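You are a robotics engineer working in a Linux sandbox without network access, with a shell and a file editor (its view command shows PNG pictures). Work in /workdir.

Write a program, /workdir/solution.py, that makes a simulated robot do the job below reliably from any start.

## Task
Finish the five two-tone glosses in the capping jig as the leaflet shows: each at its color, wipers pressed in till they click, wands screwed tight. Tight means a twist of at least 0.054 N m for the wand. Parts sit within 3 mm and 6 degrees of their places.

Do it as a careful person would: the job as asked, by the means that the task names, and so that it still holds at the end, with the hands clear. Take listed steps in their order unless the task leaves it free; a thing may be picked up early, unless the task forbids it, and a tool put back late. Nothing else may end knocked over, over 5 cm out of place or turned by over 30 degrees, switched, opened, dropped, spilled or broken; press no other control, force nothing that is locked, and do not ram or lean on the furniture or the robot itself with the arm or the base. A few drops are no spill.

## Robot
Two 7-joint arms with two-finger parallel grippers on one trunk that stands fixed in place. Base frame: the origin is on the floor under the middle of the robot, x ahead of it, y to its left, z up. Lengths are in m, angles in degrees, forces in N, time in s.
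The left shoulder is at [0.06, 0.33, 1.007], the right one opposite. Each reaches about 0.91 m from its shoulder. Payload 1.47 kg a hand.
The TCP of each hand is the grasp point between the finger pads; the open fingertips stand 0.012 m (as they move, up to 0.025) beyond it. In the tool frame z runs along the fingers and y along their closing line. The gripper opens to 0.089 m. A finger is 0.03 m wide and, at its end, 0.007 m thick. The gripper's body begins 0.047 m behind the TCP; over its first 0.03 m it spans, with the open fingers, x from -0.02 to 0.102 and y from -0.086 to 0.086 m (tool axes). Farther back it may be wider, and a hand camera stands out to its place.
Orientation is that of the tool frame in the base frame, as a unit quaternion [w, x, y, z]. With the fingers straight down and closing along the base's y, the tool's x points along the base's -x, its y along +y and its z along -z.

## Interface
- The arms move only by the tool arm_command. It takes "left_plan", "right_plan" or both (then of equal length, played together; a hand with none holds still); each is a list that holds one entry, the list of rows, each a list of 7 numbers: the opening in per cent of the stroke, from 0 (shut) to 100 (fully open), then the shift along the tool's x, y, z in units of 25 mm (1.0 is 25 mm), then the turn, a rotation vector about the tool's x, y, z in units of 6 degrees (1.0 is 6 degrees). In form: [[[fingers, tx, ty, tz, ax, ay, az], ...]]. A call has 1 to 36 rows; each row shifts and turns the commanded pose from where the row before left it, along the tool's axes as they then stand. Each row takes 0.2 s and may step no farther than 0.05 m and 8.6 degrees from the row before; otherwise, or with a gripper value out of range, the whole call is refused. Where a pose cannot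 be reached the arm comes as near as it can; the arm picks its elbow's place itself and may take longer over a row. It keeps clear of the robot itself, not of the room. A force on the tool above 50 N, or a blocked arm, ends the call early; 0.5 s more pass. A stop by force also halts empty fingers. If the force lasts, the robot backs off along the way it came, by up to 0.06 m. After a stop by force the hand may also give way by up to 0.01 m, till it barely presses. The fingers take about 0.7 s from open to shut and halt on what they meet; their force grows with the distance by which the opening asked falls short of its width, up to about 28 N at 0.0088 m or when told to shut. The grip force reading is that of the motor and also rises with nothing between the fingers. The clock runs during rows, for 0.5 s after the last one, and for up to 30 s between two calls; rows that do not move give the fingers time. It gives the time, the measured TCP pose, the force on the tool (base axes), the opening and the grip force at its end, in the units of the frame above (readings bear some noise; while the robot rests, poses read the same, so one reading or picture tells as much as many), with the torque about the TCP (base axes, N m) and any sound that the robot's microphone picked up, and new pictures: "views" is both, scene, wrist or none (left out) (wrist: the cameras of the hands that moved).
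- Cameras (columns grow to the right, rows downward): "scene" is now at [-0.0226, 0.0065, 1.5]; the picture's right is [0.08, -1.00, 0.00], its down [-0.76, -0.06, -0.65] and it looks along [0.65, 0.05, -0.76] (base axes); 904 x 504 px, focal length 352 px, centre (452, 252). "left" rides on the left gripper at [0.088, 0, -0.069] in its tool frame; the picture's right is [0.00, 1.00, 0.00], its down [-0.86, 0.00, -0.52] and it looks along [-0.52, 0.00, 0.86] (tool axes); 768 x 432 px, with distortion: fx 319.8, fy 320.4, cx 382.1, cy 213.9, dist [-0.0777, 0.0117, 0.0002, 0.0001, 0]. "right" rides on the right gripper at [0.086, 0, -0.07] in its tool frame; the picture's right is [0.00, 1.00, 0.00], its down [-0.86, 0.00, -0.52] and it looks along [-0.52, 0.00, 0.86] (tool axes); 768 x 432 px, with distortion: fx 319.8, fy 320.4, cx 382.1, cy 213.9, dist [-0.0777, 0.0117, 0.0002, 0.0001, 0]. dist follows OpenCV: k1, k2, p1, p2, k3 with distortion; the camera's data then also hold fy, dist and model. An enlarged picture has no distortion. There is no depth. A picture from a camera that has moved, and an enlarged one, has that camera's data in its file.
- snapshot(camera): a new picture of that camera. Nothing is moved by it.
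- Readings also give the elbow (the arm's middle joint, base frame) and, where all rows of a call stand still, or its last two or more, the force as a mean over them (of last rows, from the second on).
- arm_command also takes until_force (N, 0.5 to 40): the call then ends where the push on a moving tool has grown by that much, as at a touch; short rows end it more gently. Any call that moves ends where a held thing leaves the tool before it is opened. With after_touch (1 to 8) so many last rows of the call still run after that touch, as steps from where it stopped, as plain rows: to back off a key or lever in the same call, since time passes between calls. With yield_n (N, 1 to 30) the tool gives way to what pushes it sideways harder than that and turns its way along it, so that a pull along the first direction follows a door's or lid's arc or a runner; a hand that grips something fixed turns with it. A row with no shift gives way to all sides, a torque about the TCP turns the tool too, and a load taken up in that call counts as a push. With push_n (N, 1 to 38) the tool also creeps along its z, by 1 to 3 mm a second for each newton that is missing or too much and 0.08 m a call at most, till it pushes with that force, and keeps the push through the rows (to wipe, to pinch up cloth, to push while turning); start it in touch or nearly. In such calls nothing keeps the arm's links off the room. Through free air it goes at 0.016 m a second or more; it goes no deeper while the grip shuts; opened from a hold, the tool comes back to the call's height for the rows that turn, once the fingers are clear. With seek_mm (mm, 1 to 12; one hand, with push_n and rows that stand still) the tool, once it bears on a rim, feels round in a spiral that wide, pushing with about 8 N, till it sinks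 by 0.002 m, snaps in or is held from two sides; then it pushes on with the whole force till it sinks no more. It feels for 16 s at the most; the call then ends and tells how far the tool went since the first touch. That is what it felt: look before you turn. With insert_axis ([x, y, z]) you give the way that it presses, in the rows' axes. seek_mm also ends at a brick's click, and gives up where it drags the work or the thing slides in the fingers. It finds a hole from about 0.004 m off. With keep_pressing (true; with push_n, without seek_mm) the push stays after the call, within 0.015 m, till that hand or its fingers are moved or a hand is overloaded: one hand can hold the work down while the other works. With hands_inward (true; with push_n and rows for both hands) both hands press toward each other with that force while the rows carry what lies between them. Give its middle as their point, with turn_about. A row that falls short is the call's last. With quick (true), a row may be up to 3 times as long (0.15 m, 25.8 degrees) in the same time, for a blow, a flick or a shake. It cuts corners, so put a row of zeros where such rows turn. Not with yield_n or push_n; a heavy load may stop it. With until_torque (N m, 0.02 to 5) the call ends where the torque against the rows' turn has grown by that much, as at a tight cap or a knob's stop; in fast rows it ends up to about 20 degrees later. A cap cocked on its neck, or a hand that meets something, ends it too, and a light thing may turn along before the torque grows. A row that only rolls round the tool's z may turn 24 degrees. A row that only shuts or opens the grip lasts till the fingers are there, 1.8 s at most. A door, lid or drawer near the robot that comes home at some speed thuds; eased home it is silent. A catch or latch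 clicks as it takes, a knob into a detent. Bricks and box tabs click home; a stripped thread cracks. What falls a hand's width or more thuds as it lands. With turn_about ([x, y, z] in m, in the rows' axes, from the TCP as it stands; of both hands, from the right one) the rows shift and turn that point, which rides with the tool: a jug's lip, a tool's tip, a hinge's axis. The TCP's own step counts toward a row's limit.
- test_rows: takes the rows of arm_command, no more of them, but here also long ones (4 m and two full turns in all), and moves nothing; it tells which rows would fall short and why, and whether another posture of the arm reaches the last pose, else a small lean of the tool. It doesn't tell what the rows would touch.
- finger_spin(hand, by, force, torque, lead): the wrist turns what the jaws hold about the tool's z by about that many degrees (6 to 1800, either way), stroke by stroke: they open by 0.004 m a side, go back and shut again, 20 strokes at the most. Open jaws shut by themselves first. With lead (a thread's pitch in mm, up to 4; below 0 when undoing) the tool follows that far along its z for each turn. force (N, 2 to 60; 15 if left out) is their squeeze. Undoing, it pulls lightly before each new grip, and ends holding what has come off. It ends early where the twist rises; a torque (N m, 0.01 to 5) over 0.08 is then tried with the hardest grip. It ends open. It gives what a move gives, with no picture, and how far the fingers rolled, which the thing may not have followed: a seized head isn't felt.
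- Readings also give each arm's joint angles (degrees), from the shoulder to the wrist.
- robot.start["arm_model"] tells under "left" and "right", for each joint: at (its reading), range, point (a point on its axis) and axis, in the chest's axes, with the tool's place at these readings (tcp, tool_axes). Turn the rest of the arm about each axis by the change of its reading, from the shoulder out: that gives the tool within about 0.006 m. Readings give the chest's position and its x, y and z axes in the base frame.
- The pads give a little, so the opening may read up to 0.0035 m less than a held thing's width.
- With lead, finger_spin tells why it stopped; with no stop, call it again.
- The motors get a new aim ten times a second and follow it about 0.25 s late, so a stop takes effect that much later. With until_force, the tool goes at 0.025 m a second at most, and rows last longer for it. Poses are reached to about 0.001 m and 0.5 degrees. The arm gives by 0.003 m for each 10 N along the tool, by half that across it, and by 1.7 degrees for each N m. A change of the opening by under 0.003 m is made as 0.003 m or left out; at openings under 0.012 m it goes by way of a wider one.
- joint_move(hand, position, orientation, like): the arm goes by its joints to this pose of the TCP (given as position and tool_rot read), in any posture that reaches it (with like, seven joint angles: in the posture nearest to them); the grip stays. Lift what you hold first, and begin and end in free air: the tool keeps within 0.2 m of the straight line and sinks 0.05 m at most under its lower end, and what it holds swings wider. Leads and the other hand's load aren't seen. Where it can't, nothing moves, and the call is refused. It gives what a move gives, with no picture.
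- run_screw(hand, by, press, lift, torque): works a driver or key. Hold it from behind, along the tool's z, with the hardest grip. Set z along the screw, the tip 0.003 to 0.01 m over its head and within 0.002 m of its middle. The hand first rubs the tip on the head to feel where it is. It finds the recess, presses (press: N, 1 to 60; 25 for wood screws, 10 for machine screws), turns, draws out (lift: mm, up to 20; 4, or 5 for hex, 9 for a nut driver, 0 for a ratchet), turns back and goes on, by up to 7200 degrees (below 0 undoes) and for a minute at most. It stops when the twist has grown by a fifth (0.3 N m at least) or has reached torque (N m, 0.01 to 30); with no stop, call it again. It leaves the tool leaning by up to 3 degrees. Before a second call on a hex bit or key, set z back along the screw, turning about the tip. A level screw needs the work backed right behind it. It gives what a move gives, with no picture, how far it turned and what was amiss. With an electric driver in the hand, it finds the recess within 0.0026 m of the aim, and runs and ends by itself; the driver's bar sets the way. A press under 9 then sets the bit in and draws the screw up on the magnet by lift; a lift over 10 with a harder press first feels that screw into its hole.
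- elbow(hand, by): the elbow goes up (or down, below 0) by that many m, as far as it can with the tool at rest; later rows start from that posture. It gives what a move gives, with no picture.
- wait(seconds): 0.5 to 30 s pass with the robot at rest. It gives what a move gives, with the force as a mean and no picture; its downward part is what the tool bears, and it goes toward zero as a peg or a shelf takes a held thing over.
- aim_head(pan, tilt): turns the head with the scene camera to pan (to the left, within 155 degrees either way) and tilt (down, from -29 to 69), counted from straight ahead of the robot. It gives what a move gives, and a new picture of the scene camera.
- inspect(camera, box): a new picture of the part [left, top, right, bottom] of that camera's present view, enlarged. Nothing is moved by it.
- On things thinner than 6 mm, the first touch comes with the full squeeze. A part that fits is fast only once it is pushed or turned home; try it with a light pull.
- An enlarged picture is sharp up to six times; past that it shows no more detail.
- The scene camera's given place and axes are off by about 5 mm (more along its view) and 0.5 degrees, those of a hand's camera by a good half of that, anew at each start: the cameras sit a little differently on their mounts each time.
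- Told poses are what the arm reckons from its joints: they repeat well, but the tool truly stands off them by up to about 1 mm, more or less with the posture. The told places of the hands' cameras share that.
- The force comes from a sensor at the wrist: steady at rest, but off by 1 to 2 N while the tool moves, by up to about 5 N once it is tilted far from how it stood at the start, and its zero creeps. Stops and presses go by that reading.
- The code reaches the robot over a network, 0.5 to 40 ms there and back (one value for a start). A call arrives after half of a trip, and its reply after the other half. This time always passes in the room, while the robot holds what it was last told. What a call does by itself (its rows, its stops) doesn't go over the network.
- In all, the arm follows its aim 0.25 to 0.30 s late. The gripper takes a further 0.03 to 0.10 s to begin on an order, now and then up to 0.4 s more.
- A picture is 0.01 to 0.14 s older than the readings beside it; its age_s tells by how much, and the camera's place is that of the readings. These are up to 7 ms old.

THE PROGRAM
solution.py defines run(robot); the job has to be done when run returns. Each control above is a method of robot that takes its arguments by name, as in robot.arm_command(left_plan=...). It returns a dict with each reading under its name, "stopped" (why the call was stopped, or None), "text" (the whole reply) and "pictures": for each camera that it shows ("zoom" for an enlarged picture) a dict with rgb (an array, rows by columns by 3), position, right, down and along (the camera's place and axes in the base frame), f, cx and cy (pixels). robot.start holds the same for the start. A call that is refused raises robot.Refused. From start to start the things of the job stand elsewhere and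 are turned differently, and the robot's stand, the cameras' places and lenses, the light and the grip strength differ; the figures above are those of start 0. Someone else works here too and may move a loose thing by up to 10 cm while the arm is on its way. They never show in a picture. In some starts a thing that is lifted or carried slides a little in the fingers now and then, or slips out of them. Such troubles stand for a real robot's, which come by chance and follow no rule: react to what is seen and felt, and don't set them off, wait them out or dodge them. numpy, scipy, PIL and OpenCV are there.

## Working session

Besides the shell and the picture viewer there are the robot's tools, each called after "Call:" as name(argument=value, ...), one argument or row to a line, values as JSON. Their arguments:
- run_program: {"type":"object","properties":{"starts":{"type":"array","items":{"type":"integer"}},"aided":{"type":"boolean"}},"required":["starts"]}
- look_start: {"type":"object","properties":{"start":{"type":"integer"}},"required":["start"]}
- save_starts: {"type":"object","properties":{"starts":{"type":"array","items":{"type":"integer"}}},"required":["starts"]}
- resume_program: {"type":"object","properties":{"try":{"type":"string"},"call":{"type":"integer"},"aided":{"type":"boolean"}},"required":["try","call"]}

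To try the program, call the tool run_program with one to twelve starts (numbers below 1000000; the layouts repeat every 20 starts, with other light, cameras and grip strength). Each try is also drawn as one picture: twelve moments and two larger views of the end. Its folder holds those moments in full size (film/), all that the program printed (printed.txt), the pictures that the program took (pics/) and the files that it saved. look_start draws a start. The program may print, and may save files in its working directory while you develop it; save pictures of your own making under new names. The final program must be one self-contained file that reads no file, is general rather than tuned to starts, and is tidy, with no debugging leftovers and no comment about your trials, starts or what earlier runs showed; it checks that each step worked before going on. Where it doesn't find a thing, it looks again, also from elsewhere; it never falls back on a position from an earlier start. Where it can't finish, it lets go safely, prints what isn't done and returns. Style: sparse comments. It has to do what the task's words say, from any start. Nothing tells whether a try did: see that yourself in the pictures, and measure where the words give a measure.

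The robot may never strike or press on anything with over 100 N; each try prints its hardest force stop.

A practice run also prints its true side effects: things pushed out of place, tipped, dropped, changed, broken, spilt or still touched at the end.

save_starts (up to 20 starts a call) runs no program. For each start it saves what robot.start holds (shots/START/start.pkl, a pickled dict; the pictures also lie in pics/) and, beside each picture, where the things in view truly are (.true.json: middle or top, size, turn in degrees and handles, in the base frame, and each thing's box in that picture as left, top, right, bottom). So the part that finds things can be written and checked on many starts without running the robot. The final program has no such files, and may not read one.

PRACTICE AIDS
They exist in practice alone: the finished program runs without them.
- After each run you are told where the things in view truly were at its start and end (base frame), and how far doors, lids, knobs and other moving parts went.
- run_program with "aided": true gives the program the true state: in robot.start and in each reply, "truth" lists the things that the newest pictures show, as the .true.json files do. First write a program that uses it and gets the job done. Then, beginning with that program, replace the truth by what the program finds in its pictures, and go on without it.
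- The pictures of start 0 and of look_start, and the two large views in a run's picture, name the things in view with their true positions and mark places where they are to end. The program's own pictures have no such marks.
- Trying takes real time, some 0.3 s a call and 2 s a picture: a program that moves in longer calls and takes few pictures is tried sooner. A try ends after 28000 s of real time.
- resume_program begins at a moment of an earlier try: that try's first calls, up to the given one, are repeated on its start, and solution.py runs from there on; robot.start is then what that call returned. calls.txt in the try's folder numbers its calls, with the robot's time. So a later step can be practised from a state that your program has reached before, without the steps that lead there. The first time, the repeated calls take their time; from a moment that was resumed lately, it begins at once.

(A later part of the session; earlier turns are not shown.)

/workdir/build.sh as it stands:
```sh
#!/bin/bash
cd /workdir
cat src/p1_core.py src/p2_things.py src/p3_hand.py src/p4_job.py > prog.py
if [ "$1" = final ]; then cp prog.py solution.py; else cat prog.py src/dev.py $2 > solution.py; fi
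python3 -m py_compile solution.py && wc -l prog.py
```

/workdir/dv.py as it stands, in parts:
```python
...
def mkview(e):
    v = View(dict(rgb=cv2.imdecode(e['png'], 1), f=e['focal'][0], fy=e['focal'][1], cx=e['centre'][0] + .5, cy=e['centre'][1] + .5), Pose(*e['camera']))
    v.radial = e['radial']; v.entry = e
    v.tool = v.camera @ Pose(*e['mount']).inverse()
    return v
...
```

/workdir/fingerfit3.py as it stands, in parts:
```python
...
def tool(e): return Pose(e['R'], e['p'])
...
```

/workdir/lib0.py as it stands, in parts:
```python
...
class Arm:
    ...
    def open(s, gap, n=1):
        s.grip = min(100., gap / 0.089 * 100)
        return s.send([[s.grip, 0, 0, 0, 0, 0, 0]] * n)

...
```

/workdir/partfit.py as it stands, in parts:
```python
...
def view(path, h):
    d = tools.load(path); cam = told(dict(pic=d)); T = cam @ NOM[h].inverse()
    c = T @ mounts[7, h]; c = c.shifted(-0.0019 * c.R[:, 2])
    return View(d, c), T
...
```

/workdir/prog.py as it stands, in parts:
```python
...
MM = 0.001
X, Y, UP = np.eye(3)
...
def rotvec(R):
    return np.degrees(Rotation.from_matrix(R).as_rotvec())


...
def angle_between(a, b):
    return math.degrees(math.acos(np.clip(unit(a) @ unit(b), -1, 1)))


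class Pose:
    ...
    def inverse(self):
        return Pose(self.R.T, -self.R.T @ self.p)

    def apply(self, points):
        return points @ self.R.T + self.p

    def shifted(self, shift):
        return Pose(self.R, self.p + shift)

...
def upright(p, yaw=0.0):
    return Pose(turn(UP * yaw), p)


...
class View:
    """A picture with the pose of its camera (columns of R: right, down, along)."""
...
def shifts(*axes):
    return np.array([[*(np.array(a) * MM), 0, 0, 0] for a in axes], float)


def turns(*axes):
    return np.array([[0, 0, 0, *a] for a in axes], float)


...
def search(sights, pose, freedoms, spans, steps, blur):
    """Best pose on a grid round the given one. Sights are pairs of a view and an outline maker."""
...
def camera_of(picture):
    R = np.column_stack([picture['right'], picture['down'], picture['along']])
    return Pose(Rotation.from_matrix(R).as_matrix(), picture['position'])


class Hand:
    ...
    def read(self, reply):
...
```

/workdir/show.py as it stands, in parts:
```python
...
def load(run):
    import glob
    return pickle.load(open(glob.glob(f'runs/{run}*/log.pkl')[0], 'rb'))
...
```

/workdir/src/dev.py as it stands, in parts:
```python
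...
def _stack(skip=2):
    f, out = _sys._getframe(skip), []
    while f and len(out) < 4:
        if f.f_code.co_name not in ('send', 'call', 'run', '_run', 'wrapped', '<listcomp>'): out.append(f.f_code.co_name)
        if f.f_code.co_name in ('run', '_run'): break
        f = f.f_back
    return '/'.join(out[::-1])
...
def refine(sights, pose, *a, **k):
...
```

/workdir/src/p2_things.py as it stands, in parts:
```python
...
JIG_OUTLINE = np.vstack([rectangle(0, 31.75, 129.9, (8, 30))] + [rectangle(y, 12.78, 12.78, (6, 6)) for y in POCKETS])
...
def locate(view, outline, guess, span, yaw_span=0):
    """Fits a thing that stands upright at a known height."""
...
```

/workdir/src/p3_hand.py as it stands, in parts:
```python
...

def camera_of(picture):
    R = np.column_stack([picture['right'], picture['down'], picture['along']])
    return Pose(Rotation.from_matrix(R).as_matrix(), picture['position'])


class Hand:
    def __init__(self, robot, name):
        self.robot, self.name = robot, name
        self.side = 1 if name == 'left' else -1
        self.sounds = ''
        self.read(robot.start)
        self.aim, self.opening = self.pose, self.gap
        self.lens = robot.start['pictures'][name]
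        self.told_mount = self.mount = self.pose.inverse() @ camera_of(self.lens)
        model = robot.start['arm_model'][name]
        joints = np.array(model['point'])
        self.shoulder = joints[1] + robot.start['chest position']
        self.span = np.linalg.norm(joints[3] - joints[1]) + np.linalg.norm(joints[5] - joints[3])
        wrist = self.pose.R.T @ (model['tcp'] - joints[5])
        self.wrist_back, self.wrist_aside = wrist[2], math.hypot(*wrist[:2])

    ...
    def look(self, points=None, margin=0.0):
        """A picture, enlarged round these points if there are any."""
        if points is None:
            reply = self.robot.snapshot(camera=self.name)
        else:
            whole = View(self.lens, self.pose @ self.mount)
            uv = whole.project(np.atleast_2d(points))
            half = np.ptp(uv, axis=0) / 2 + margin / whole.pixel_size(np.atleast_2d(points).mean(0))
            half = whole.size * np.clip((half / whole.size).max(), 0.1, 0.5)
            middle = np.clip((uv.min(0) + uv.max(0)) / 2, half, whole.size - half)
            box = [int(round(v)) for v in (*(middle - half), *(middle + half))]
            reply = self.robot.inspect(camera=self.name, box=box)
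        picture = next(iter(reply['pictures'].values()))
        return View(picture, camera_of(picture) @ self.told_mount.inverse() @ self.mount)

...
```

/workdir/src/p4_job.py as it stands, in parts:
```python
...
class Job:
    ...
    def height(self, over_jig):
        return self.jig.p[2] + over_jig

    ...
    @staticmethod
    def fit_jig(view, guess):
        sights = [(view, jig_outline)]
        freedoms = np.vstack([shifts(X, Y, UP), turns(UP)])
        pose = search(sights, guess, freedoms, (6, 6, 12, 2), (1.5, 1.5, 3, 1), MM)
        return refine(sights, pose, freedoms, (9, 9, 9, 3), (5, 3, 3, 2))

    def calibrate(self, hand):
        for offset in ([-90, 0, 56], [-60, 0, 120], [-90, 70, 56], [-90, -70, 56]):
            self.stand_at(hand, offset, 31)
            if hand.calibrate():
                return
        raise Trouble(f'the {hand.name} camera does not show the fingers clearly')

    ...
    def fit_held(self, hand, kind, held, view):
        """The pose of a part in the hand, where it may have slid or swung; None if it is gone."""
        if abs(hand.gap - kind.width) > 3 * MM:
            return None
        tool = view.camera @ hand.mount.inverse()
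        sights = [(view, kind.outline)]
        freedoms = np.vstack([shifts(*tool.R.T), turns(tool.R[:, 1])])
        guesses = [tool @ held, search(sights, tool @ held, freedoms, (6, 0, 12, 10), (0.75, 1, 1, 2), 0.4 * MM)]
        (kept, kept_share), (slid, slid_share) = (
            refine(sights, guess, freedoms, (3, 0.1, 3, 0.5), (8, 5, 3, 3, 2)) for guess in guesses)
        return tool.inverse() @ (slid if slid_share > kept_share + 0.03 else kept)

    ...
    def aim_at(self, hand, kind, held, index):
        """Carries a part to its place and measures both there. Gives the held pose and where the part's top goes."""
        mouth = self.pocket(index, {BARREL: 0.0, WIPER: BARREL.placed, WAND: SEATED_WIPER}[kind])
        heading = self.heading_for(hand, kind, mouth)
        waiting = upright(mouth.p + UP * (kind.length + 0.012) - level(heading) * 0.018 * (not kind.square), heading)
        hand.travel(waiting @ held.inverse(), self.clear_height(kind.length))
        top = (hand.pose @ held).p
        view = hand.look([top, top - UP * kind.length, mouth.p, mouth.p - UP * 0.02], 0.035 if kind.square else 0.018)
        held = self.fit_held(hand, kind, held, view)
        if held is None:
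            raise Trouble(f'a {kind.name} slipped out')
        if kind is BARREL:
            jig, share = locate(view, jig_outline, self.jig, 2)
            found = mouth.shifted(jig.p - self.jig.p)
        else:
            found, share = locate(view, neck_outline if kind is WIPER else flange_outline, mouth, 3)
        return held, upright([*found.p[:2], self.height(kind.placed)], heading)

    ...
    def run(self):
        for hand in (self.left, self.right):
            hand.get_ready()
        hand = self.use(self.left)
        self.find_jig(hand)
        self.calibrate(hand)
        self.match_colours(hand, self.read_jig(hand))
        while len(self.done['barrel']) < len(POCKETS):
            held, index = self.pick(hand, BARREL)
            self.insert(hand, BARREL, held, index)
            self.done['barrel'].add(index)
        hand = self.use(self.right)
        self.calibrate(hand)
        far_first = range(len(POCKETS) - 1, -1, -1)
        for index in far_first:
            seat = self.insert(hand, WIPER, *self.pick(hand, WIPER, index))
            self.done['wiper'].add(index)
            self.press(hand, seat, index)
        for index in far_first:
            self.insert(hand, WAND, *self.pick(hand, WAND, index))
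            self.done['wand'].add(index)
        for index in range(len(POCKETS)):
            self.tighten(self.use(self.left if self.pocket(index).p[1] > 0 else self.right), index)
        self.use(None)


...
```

View /workdir/v/a.png

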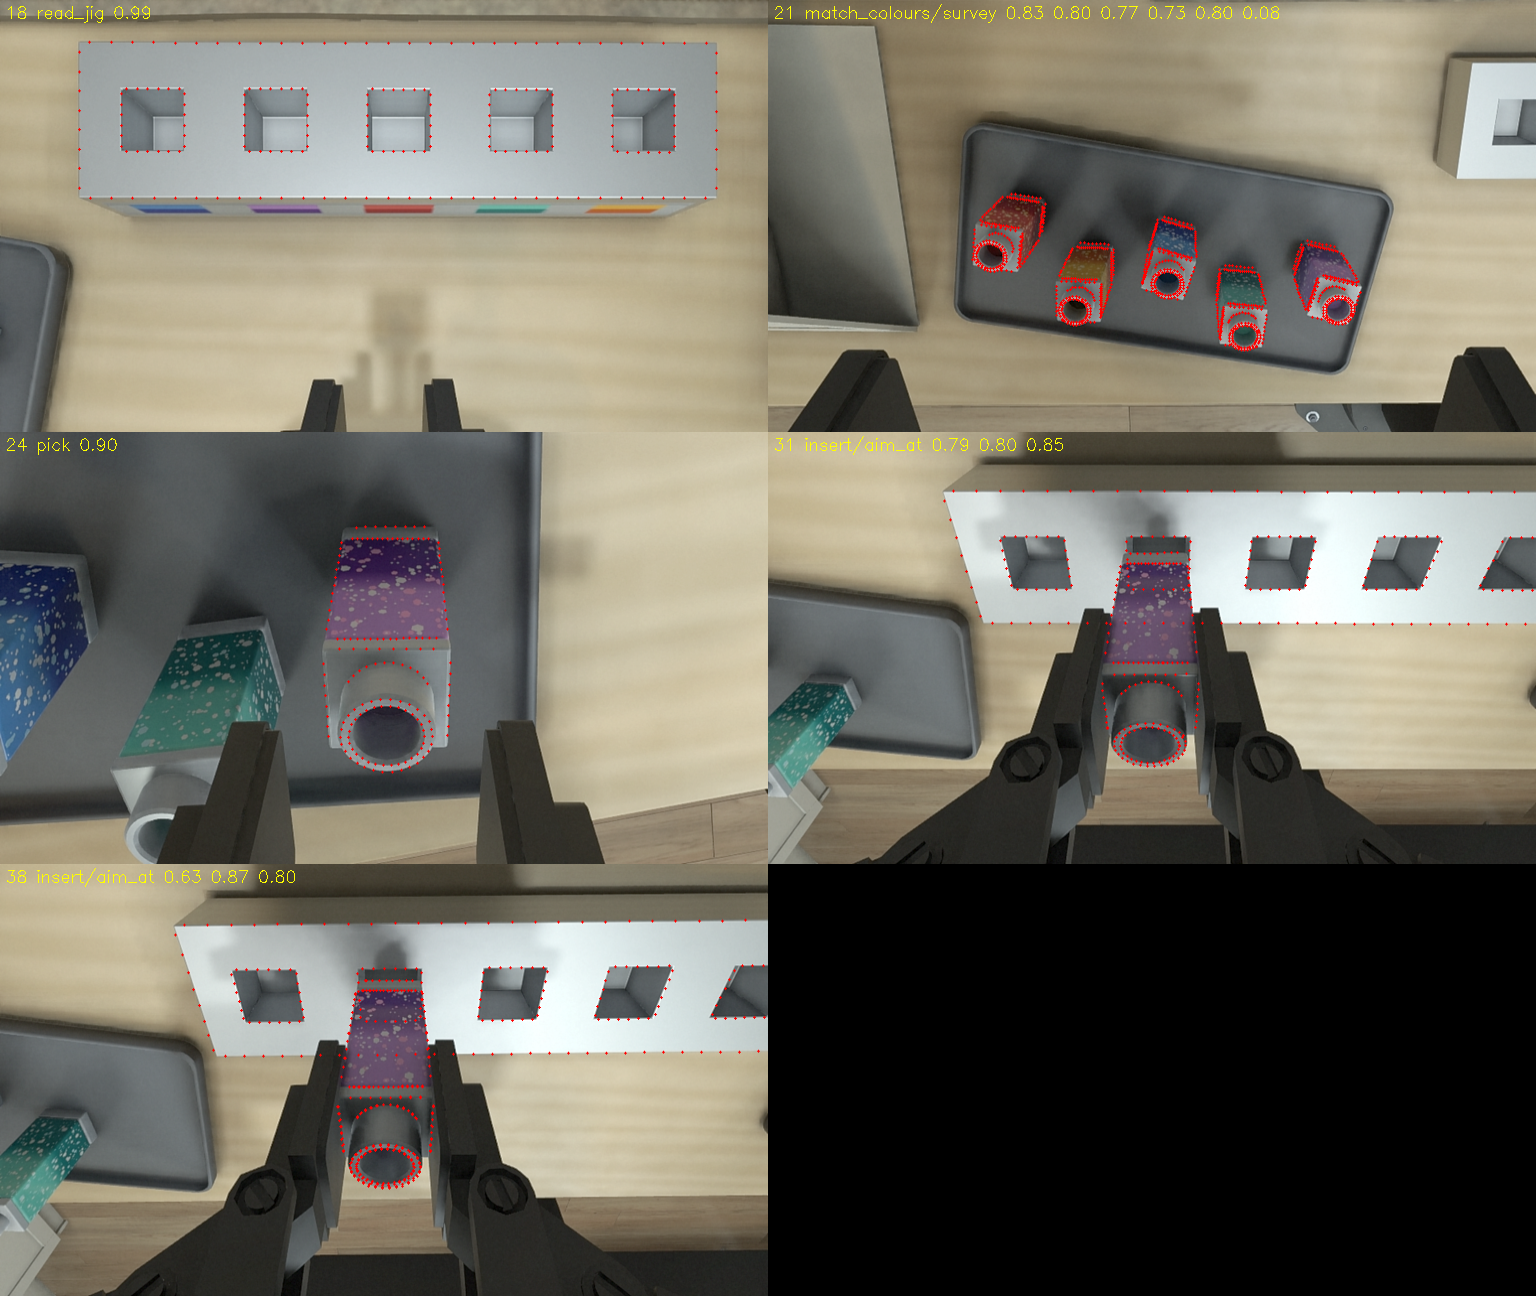

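```bash
cd /workdir && cat > t_jz.py <<'E'
from dv import *
for run in ('011', '012'):
  for e in show.load(run):
    if 'aim_at' not in e['where']: continue
    v = mkview(e); f = e['fits'][-1]; J = [t for t in e['truth'] if 'jig' in t['name']][0]; Jp = np.array([*J['centre'][:2], .794])
    B = [t for t in e['truth'] if 'barrel' in t['name'] and t['centre'][2] > .82][0]
    b = max(e['fits'][:-1], key=lambda f: f['share']); b = Pose(b['R'], b['p'])
    b, _ = refine([(v, barrel_outline)], search([(v, barrel_outline)], b, np.vstack([shifts(X, UP), turns(Y)]), (4, 4, 6), (.5, .5, 1), .3 * MM), np.vstack([shifts(X, Y, UP), turns(Y)]), (3, 3, 3, 1))
    p, sh = refine([(v, jig_outline)], Pose(f['R'], f['p']), np.vstack([shifts(X, Y, UP), turns(UP)]), (3, 3, 3, 1), (3, 3, 2, 2))
    p2, sh2 = refine([(v, jig_outline)], p, np.vstack([shifts(X, Y, UP), turns(X, Y, UP)]), (3, 3, 3, 1, 1, 1), (3, 3, 2, 2))
    print(run, e['n'], 'fixed', (f['p'] - Jp) * 1000, 'zfree', (p.p - Jp) * 1000, round(sh, 2), '6dof', (p2.p - Jp) * 1000, rotvec(p2.R), round(sh2, 2), 'barrel mid err', (b.apply(-UP * .0355) - B['centre']) * 1000, rotvec(b.R), B['tilt'])
E
python3 t_jz.py
```

```text
011 33 fixed [-0.93 -0.81 -0.41] zfree [-0.79 -0.76  0.02] 0.89 6dof [-0.75 -0.63  0.11] [-0.27  0.15  0.09] 0.9 barrel mid err [-0.6  -0.44 -0.25] [ 0.13 -0.26  0.2 ] 1
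011 47 fixed [-0.92 -0.41 -0.41] zfree [-0.88 -0.42 -0.29] 0.77 6dof [-0.92 -0.35 -0.47] [-0.22 -0.04  0.03] 0.79 barrel mid err [-1.14  0.26 -0.18] [ 0.04 -0.29 -0.19] 0
011 61 fixed [-1.23 -0.93 -0.41] zfree [-0.8  -0.66  0.73] 0.79 6dof [-0.83 -0.68  0.65] [-0.3   0.37  0.06] 0.79 barrel mid err [-0.92 -0.56 -0.11] [-0.06 -0.09  0.17] 0
011 68 fixed [-1.04 -0.75 -0.41] zfree [-0.79 -0.59  0.28] 0.77 6dof [-0.79 -0.6   0.26] [-0.39  0.18  0.1 ] 0.76 barrel mid err [-1.35 -0.74 -0.35] [-0.1   3.36  0.19] 4
011 75 fixed [-1.2  -0.88 -0.41] zfree [-0.92 -0.73  0.29] 0.77 6dof [-0.91 -0.73  0.29] [-0.39  0.18  0.11] 0.78 barrel mid err [-0.82 -0.49 -0.26] [0.24 3.75 0.18] 4
011 82 fixed [-1.45 -1.12 -0.41] zfree [-1.18 -0.95  0.3 ] 0.79 6dof [-1.18 -0.97  0.27] [-0.38  0.2   0.1 ] 0.78 barrel mid err [-1.61 -0.42 -0.53] [0.27 3.99 0.16] 4
011 89 fixed [-1.1  -0.77 -0.41] zfree [-0.84 -0.62  0.23] 0.76 6dof [-0.87 -0.63  0.19] [-0.34  0.19  0.11] 0.73 barrel mid err [-1.6  -0.12 -0.54] [-0.41  3.95  0.17] 4
011 96 fixed [-1.33 -0.93 -0.41] zfree [-1.01 -0.75  0.26] 0.77 6dof [-1.03 -0.76  0.22] [-0.38  0.17  0.23] 0.77 barrel mid err [-0.76 -0.8  -0.04] [-0.04  4.1  -0.46] 4
011 103 fixed [-1.5  -1.03 -0.41] zfree [-1.1  -0.84  0.4 ] 0.76 6dof [-1.12 -0.86  0.35] [-0.33  0.22  0.28] 0.74 barrel mid err [-0.75 -0.64  0.19] [0.2  4.61 0.08] 5
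012 31 fixed [ 1.43 -0.31 -0.23] zfree [ 1.14 -0.44 -0.81] 0.91 6dof [ 1.16 -0.41 -0.76] [-0.05 -0.1  -0.03] 0.91 barrel mid err [ 0.35 -0.13 -0.49] [ 0.29 -0.4   0.07] 0
012 38 fixed [ 1.66 -0.24 -0.23] zfree [ 1.28 -0.36 -0.99] 0.91 6dof [ 1.3  -0.34 -0.95] [-0.03 -0.12 -0.03] 0.91 barrel mid err [ 1.18 -0.19 -1.2 ] [-0.03 -0.1  -0.45] 0
012 45 fixed [ 1.5  -0.3  -0.23] zfree [ 1.15 -0.46 -0.9 ] 0.91 6dof [ 1.17 -0.44 -0.86] [-0.03 -0.07 -0.01] 0.91 barrel mid err [ 0.93 -0.09 -1.31] [-0.01  0.01 -0.44] 0
012 52 fixed [ 1.68 -0.38 -0.23] zfree [ 1.23 -0.51 -1.14] 0.91 6dof [ 1.27 -0.49 -1.05] [-0.04 -0.12 -0.03] 0.91 barrel mid err [ 0.75  0.09 -1.69] [0.   0.02 0.04] 0
012 59 fixed [ 1.67 -0.36 -0.23] zfree [ 1.35 -0.52 -0.86] 0.9 6dof [ 1.38 -0.49 -0.81] [-0.04 -0.1  -0.02] 0.9 barrel mid err [ 0.82 -0.06 -1.04] [-0.01  0.08 -0.46] 0
012 66 fixed [ 1.59 -0.38 -0.23] zfree [ 1.3  -0.51 -0.79] 0.92 6dof [ 1.34 -0.49 -0.72] [-0.05 -0.11 -0.  ] 0.92 barrel mid err [ 0.49 -0.23 -0.53] [ 0.03  0.04 -0.43] 0
012 73 fixed [ 1.62 -0.48 -0.23] zfree [ 1.29 -0.64 -0.85] 0.88 6dof [ 1.33 -0.6  -0.77] [-0.06 -0.11  0.01] 0.88 barrel mid err [ 0.96 -0.58 -0.93] [ 0.04 -0.03  0.08] 0
```

```bash
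cd /workdir && cat > t_m.py <<'E'
from dv import *
import pickle, re
for run in ('011', '012'):
  txt = open(__import__('glob').glob(f'runs/{run}*/log.txt')[0]).read().split('\n')
  for e in show.load(run)[:12]:
    v = mkview(e)
    k = [i for i, l in enumerate(txt) if l.startswith(f"{e['n']:4d} ")][0]
    prev = [l for l in txt[:k] if ' t=' in l][-1]
    print(run, e['n'], v.tool.p * 1000, round(v.tool.yaw, 2), round(angle_between(v.tool.R[:, 2], -UP), 2), re.search(r'p=.*l=\S+', prev).group(0), e['told'][1] * 1000)
for s in (13, 6):
    d = pickle.load(open(f'shots/{s}/start.pkl', 'rb')); print(d['left_position'], d['left_tool_rot'], d['pictures']['left']['position'], d['arm_model']['left']['tcp'])
    for e in pickle.load(open(f'runs/009_start{s}/log.pkl', 'rb'))[:8]: print('   ', (Pose(e['R'], e['p']).inverse() @ camera_of(e['pic'])).p * 1000)
E
python3 t_m.py
```

```text
011 8 [ 549.06   49.35 1060.58] -0.01 30.91 p=[ 549.9   49.8 1060.3] h=0.1 l=31.0 [ 86.6   0.  -70.2]
011 11 [635.87  48.57 850.72] -0.02 30.86 p=[636.9  48.7 850.7] h=0.1 l=31.0 [ 86.6   0.  -70.2]
011 12 [635.87  48.56 850.72] -0.02 30.86 p=[636.9  48.7 850.7] h=0.1 l=31.0 [ 86.6   0.  -70.2]
011 14 [635.87  48.55 850.72] -0.02 30.86 p=[636.9  48.7 850.7] h=0.1 l=31.0 [ 86.6   0.  -70.2]
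011 16 [635.87  48.55 850.72] -0.02 30.86 p=[636.9  48.7 850.7] h=0.1 l=31.0 [ 86.6   0.  -70.2]
011 18 [601.02  48.75 875.03] 0.13 30.84 p=[601.8  48.8 874.8] h=0.0 l=31.0 [ 86.6   0.  -70.2]
011 21 [ 653.31  329.56 1060.25] -0.01 14.67 p=[ 654.2  329.8 1060.1] h=-0.1 l=14.8 [ 86.6   0.  -70.2]
011 23 [ 593.63  269.48 1060.64] -0.02 14.69 p=[ 594.4  269.7 1060.4] h=0.0 l=14.8 [ 86.6   0.  -70.2]
011 26 [707.76 254.51 877.29] -1.59 0.09 p=[708.9 254.6 876.7] h=-1.6 l=0.1 [ 86.6   0.  -70.2]
011 33 [721.36  99.48 868.08] 0.39 7.96 p=[722.2  99.9 867.8] h=0.4 l=8.1 [ 86.6   0.  -70.2]
011 40 [680.85 298.28 874.98] 7.7 0.14 p=[681.8 298.9 874.7] h=7.7 l=0.0 [ 86.6   0.  -70.2]
011 47 [720.18  -1.74 866.15] -0.25 18.22 p=[721.   -1.6 866.3] h=-0.3 l=18.4 [ 86.6   0.  -70.2]
012 8 [ 551.58   50.01 1060.11] 0.06 31.25 p=[ 550.1   49.9 1059.7] h=0.1 l=31.2 [ 85.5   -0.07 -70.1 ]
012 11 [537.23 153.8  856.23] 0.07 31.23 p=[535.9 153.7 855.7] h=0.1 l=31.2 [ 85.5   -0.07 -70.1 ]
012 12 [537.23 153.8  856.23] 0.07 31.23 p=[535.9 153.7 855.7] h=0.1 l=31.2 [ 85.5   -0.07 -70.1 ]
012 14 [537.23 153.8  856.23] 0.07 31.23 p=[535.9 153.7 855.7] h=0.1 l=31.2 [ 85.5   -0.07 -70.1 ]
012 16 [537.23 153.8  856.23] 0.07 31.23 p=[535.9 153.7 855.7] h=0.1 l=31.2 [ 85.5   -0.07 -70.1 ]
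012 18 [502.14 154.13 879.73] 0.05 31.23 p=[501.2 154.1 879.2] h=0.1 l=31.2 [ 85.5   -0.07 -70.1 ]
012 21 [ 618.34  429.34 1059.94] -0.02 11.93 p=[ 616.9  429.1 1059.4] h=0.0 l=11.9 [ 85.5   -0.07 -70.1 ]
012 24 [534.24 349.57 875.71] -14.2 0.12 p=[533.2 349.4 875.4] h=-14.2 l=0.2 [ 85.5   -0.07 -70.1 ]
012 31 [627.31 200.6  868.27] 0.06 0.49 p=[626.1 200.5 868. ] h=0.1 l=0.5 [ 85.5   -0.07 -70.1 ]
012 38 [628.53 199.81 868.78] -0.47 0.72 p=[627.3 199.5 868.9] h=-0.5 l=0.7 [ 85.5   -0.07 -70.1 ]
012 45 [629.17 199.91 872.55] -0.46 0.77 p=[628.  199.8 872.3] h=-0.5 l=0.8 [ 85.5   -0.07 -70.1 ]
012 52 [629.02 200.1  872.21] 0.02 0.81 p=[627.6 199.9 872.4] h=0.1 l=0.8 [ 85.5   -0.07 -70.1 ]
[0.4309, 0.1682, 1.0091] [0.0, 0.0, 1.0, 0.0] [0.34 0.17 1.08] [0.431, 0.1683, 0.0022]
    [ 86.11  -0.07 -70.64]
    [ 85.8    0.04 -70.5 ]
    [ 85.85   0.04 -70.59]
    [ 85.85   0.04 -70.59]
    [ 86.21   0.32 -70.43]
    [ 86.21   0.32 -70.43]
    [ 86.11   0.32 -70.44]
    [ 86.21   0.19 -70.28]
[0.378, 0.2664, 1.0649] [0.0, 0.001, 1.0, 0.0] [0.29 0.27 1.14] [0.3779, 0.2665, 0.0578]
    [ 87.17  -0.18 -69.88]
    [ 87.02  -0.16 -70.01]
    [ 87.02  -0.16 -70.01]
    [ 87.02  -0.16 -70.01]
    [ 87.02  -0.16 -70.01]
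    [ 87.02  -0.16 -70.01]
    [ 86.64   0.   -70.04]
    [ 86.91  -0.5  -70.04]
```

```bash
cd /workdir && python3 - <<'E'
s = open('src/p3_hand.py').read()
s = s.replace('''def camera_of(picture):
    R = np.column_stack([picture['right'], picture['down'], picture['along']])
    return Pose(Rotation.from_matrix(R).as_matrix(), picture['position'])


''', '')
s = s.replace("        self.told_mount = self.mount = self.pose.inverse() @ camera_of(self.lens)\n",
"""        axes = Rotation.from_matrix(np.column_stack([self.lens[key] for key in ('right', 'down', 'along')]))
        self.told_mount = self.mount = self.pose.inverse() @ Pose(axes.as_matrix(), self.lens['position'])
""")
s = s.replace("""        picture = next(iter(reply['pictures'].values()))
        return View(picture, camera_of(picture) @ self.told_mount.inverse() @ self.mount)""",
"""        return View(next(iter(reply['pictures'].values())), self.pose @ self.mount)""")
open('src/p3_hand.py', 'w').write(s)
s = open('src/p4_job.py').read()
s = s.replace("        tool = view.camera @ hand.mount.inverse()\n", "        tool = hand.pose\n")
s = s.replace("""            jig, share = locate(view, jig_outline, self.jig, 2)
            found = mouth.shifted(jig.p - self.jig.p)""", """            jig, share = self.fit_jig(view, self.jig, 3)
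            found = jig @ self.jig.inverse() @ mouth""")
s = s.replace("""    def fit_jig(view, guess):""", """    def fit_jig(view, guess, span=8):""")
s = s.replace("(6, 6, 12, 2), (1.5, 1.5, 3, 1), MM)", "(span, span, 1.5 * span, span // 4), (span / 4, span / 4, span / 3, 1),\n                      span / 6 * MM)")
s = s.replace("upright([*found.p[:2], self.height(kind.placed)], heading)", "upright(found.p + UP * (self.height(kind.placed) - mouth.p[2]), heading)")
s = s.replace("""        self.calibrate(hand)
        far_first""", """        self.calibrate(hand)
        pose, share = self.fit_jig(hand.look(self.jig.apply(JIG_OUTLINE[:, :3]), 15 * MM), self.jig, 4)
        if share > 0.5:
            self.jig = pose
        far_first""")
open('src/p4_job.py', 'w').write(s)
s = open('src/dev.py').read()
s = s.replace("'<listcomp>')", "'<listcomp>', '<genexpr>', '_look', 'look')")
open('src/dev.py', 'w').write(s)
E
./build.sh dev
```

```text
880 prog.py
```

Call:
run_program(
  starts=[6],
  aided=true,
)

```text
start 6: the program ran to its end; ended at 390 s after 244 calls; force stops 0; side effects: none; picture: runs/013_start6/film.png
truly, at the start (base frame, m): glitter gloss barrel middle [0.548, 0.441, 0.799], turned -108.0 degrees; glitter gloss barrel middle [0.532, 0.35, 0.799], turned -104.0 degrees; glitter gloss barrel middle [0.564, 0.532, 0.799], turned -100.0 degrees; glitter gloss barrel middle [0.516, 0.4, 0.799], turned -96.0 degrees; glitter gloss barrel middle [0.532, 0.49, 0.799], turned -92.0 degrees; wiper middle [0.531, -0.068, 0.772], turned -90.0 degrees; wand middle [0.611, -0.069, 0.809], turned -90.0 degrees; wiper middle [0.531, -0.114, 0.772], turned -90.0 degrees; wand middle [0.611, -0.115, 0.809], turned -90.0 degrees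; wiper middle [0.531, -0.16, 0.772], turned -90.0 degrees; wand middle [0.611, -0.161, 0.809], turned -90.0 degrees; wiper middle [0.53, -0.206, 0.772], turned -90.0 degrees; wand middle [0.61, -0.207, 0.809], turned -90.0 degrees; wiper middle [0.53, -0.252, 0.772], turned -90.0 degrees; wand middle [0.61, -0.253, 0.809], turned -90.0 degrees; filled tube tray middle [0.536, 0.443, 0.766], turned -100.0 degrees
truly, at the end (base frame, m): glitter gloss barrel middle [0.625, 0.25, 0.805], turned -90.0 degrees; glitter gloss barrel middle [0.625, 0.2, 0.805], turned -90.0 degrees; glitter gloss barrel middle [0.625, 0.15, 0.805], turned -90.0 degrees; glitter gloss barrel middle [0.625, 0.1, 0.805], turned -90.0 degrees; glitter gloss barrel middle [0.625, 0.05, 0.805], turned -90.0 degrees; wiper middle [0.625, 0.25, 0.835], turned -69.0 degrees; wand middle [0.611, -0.07, 0.809], turned -90.0 degrees; wiper middle [0.625, 0.2, 0.835], turned -64.0 degrees; wand middle [0.611, -0.116, 0.809], turned -90.0 degrees; wiper middle [0.625, 0.15, 0.835], turned -70.0 degrees; wand middle [0.611, -0.162, 0.809], turned -90.0 degrees; wiper middle [0.625, 0.1, 0.835], turned -74.0 degrees; wand middle [0.61, -0.208, 0.809], turned -90.0 degrees; wiper middle [0.625, 0.05, 0.836], turned -72.0 degrees; wand middle [0.61, -0.253, 0.809], turned -90.0 degrees; capping jig middle [0.625, 0.15, 0.777], turned -90.0 degrees
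Not finished: a wiper did not click
real 361 cpu 16
```

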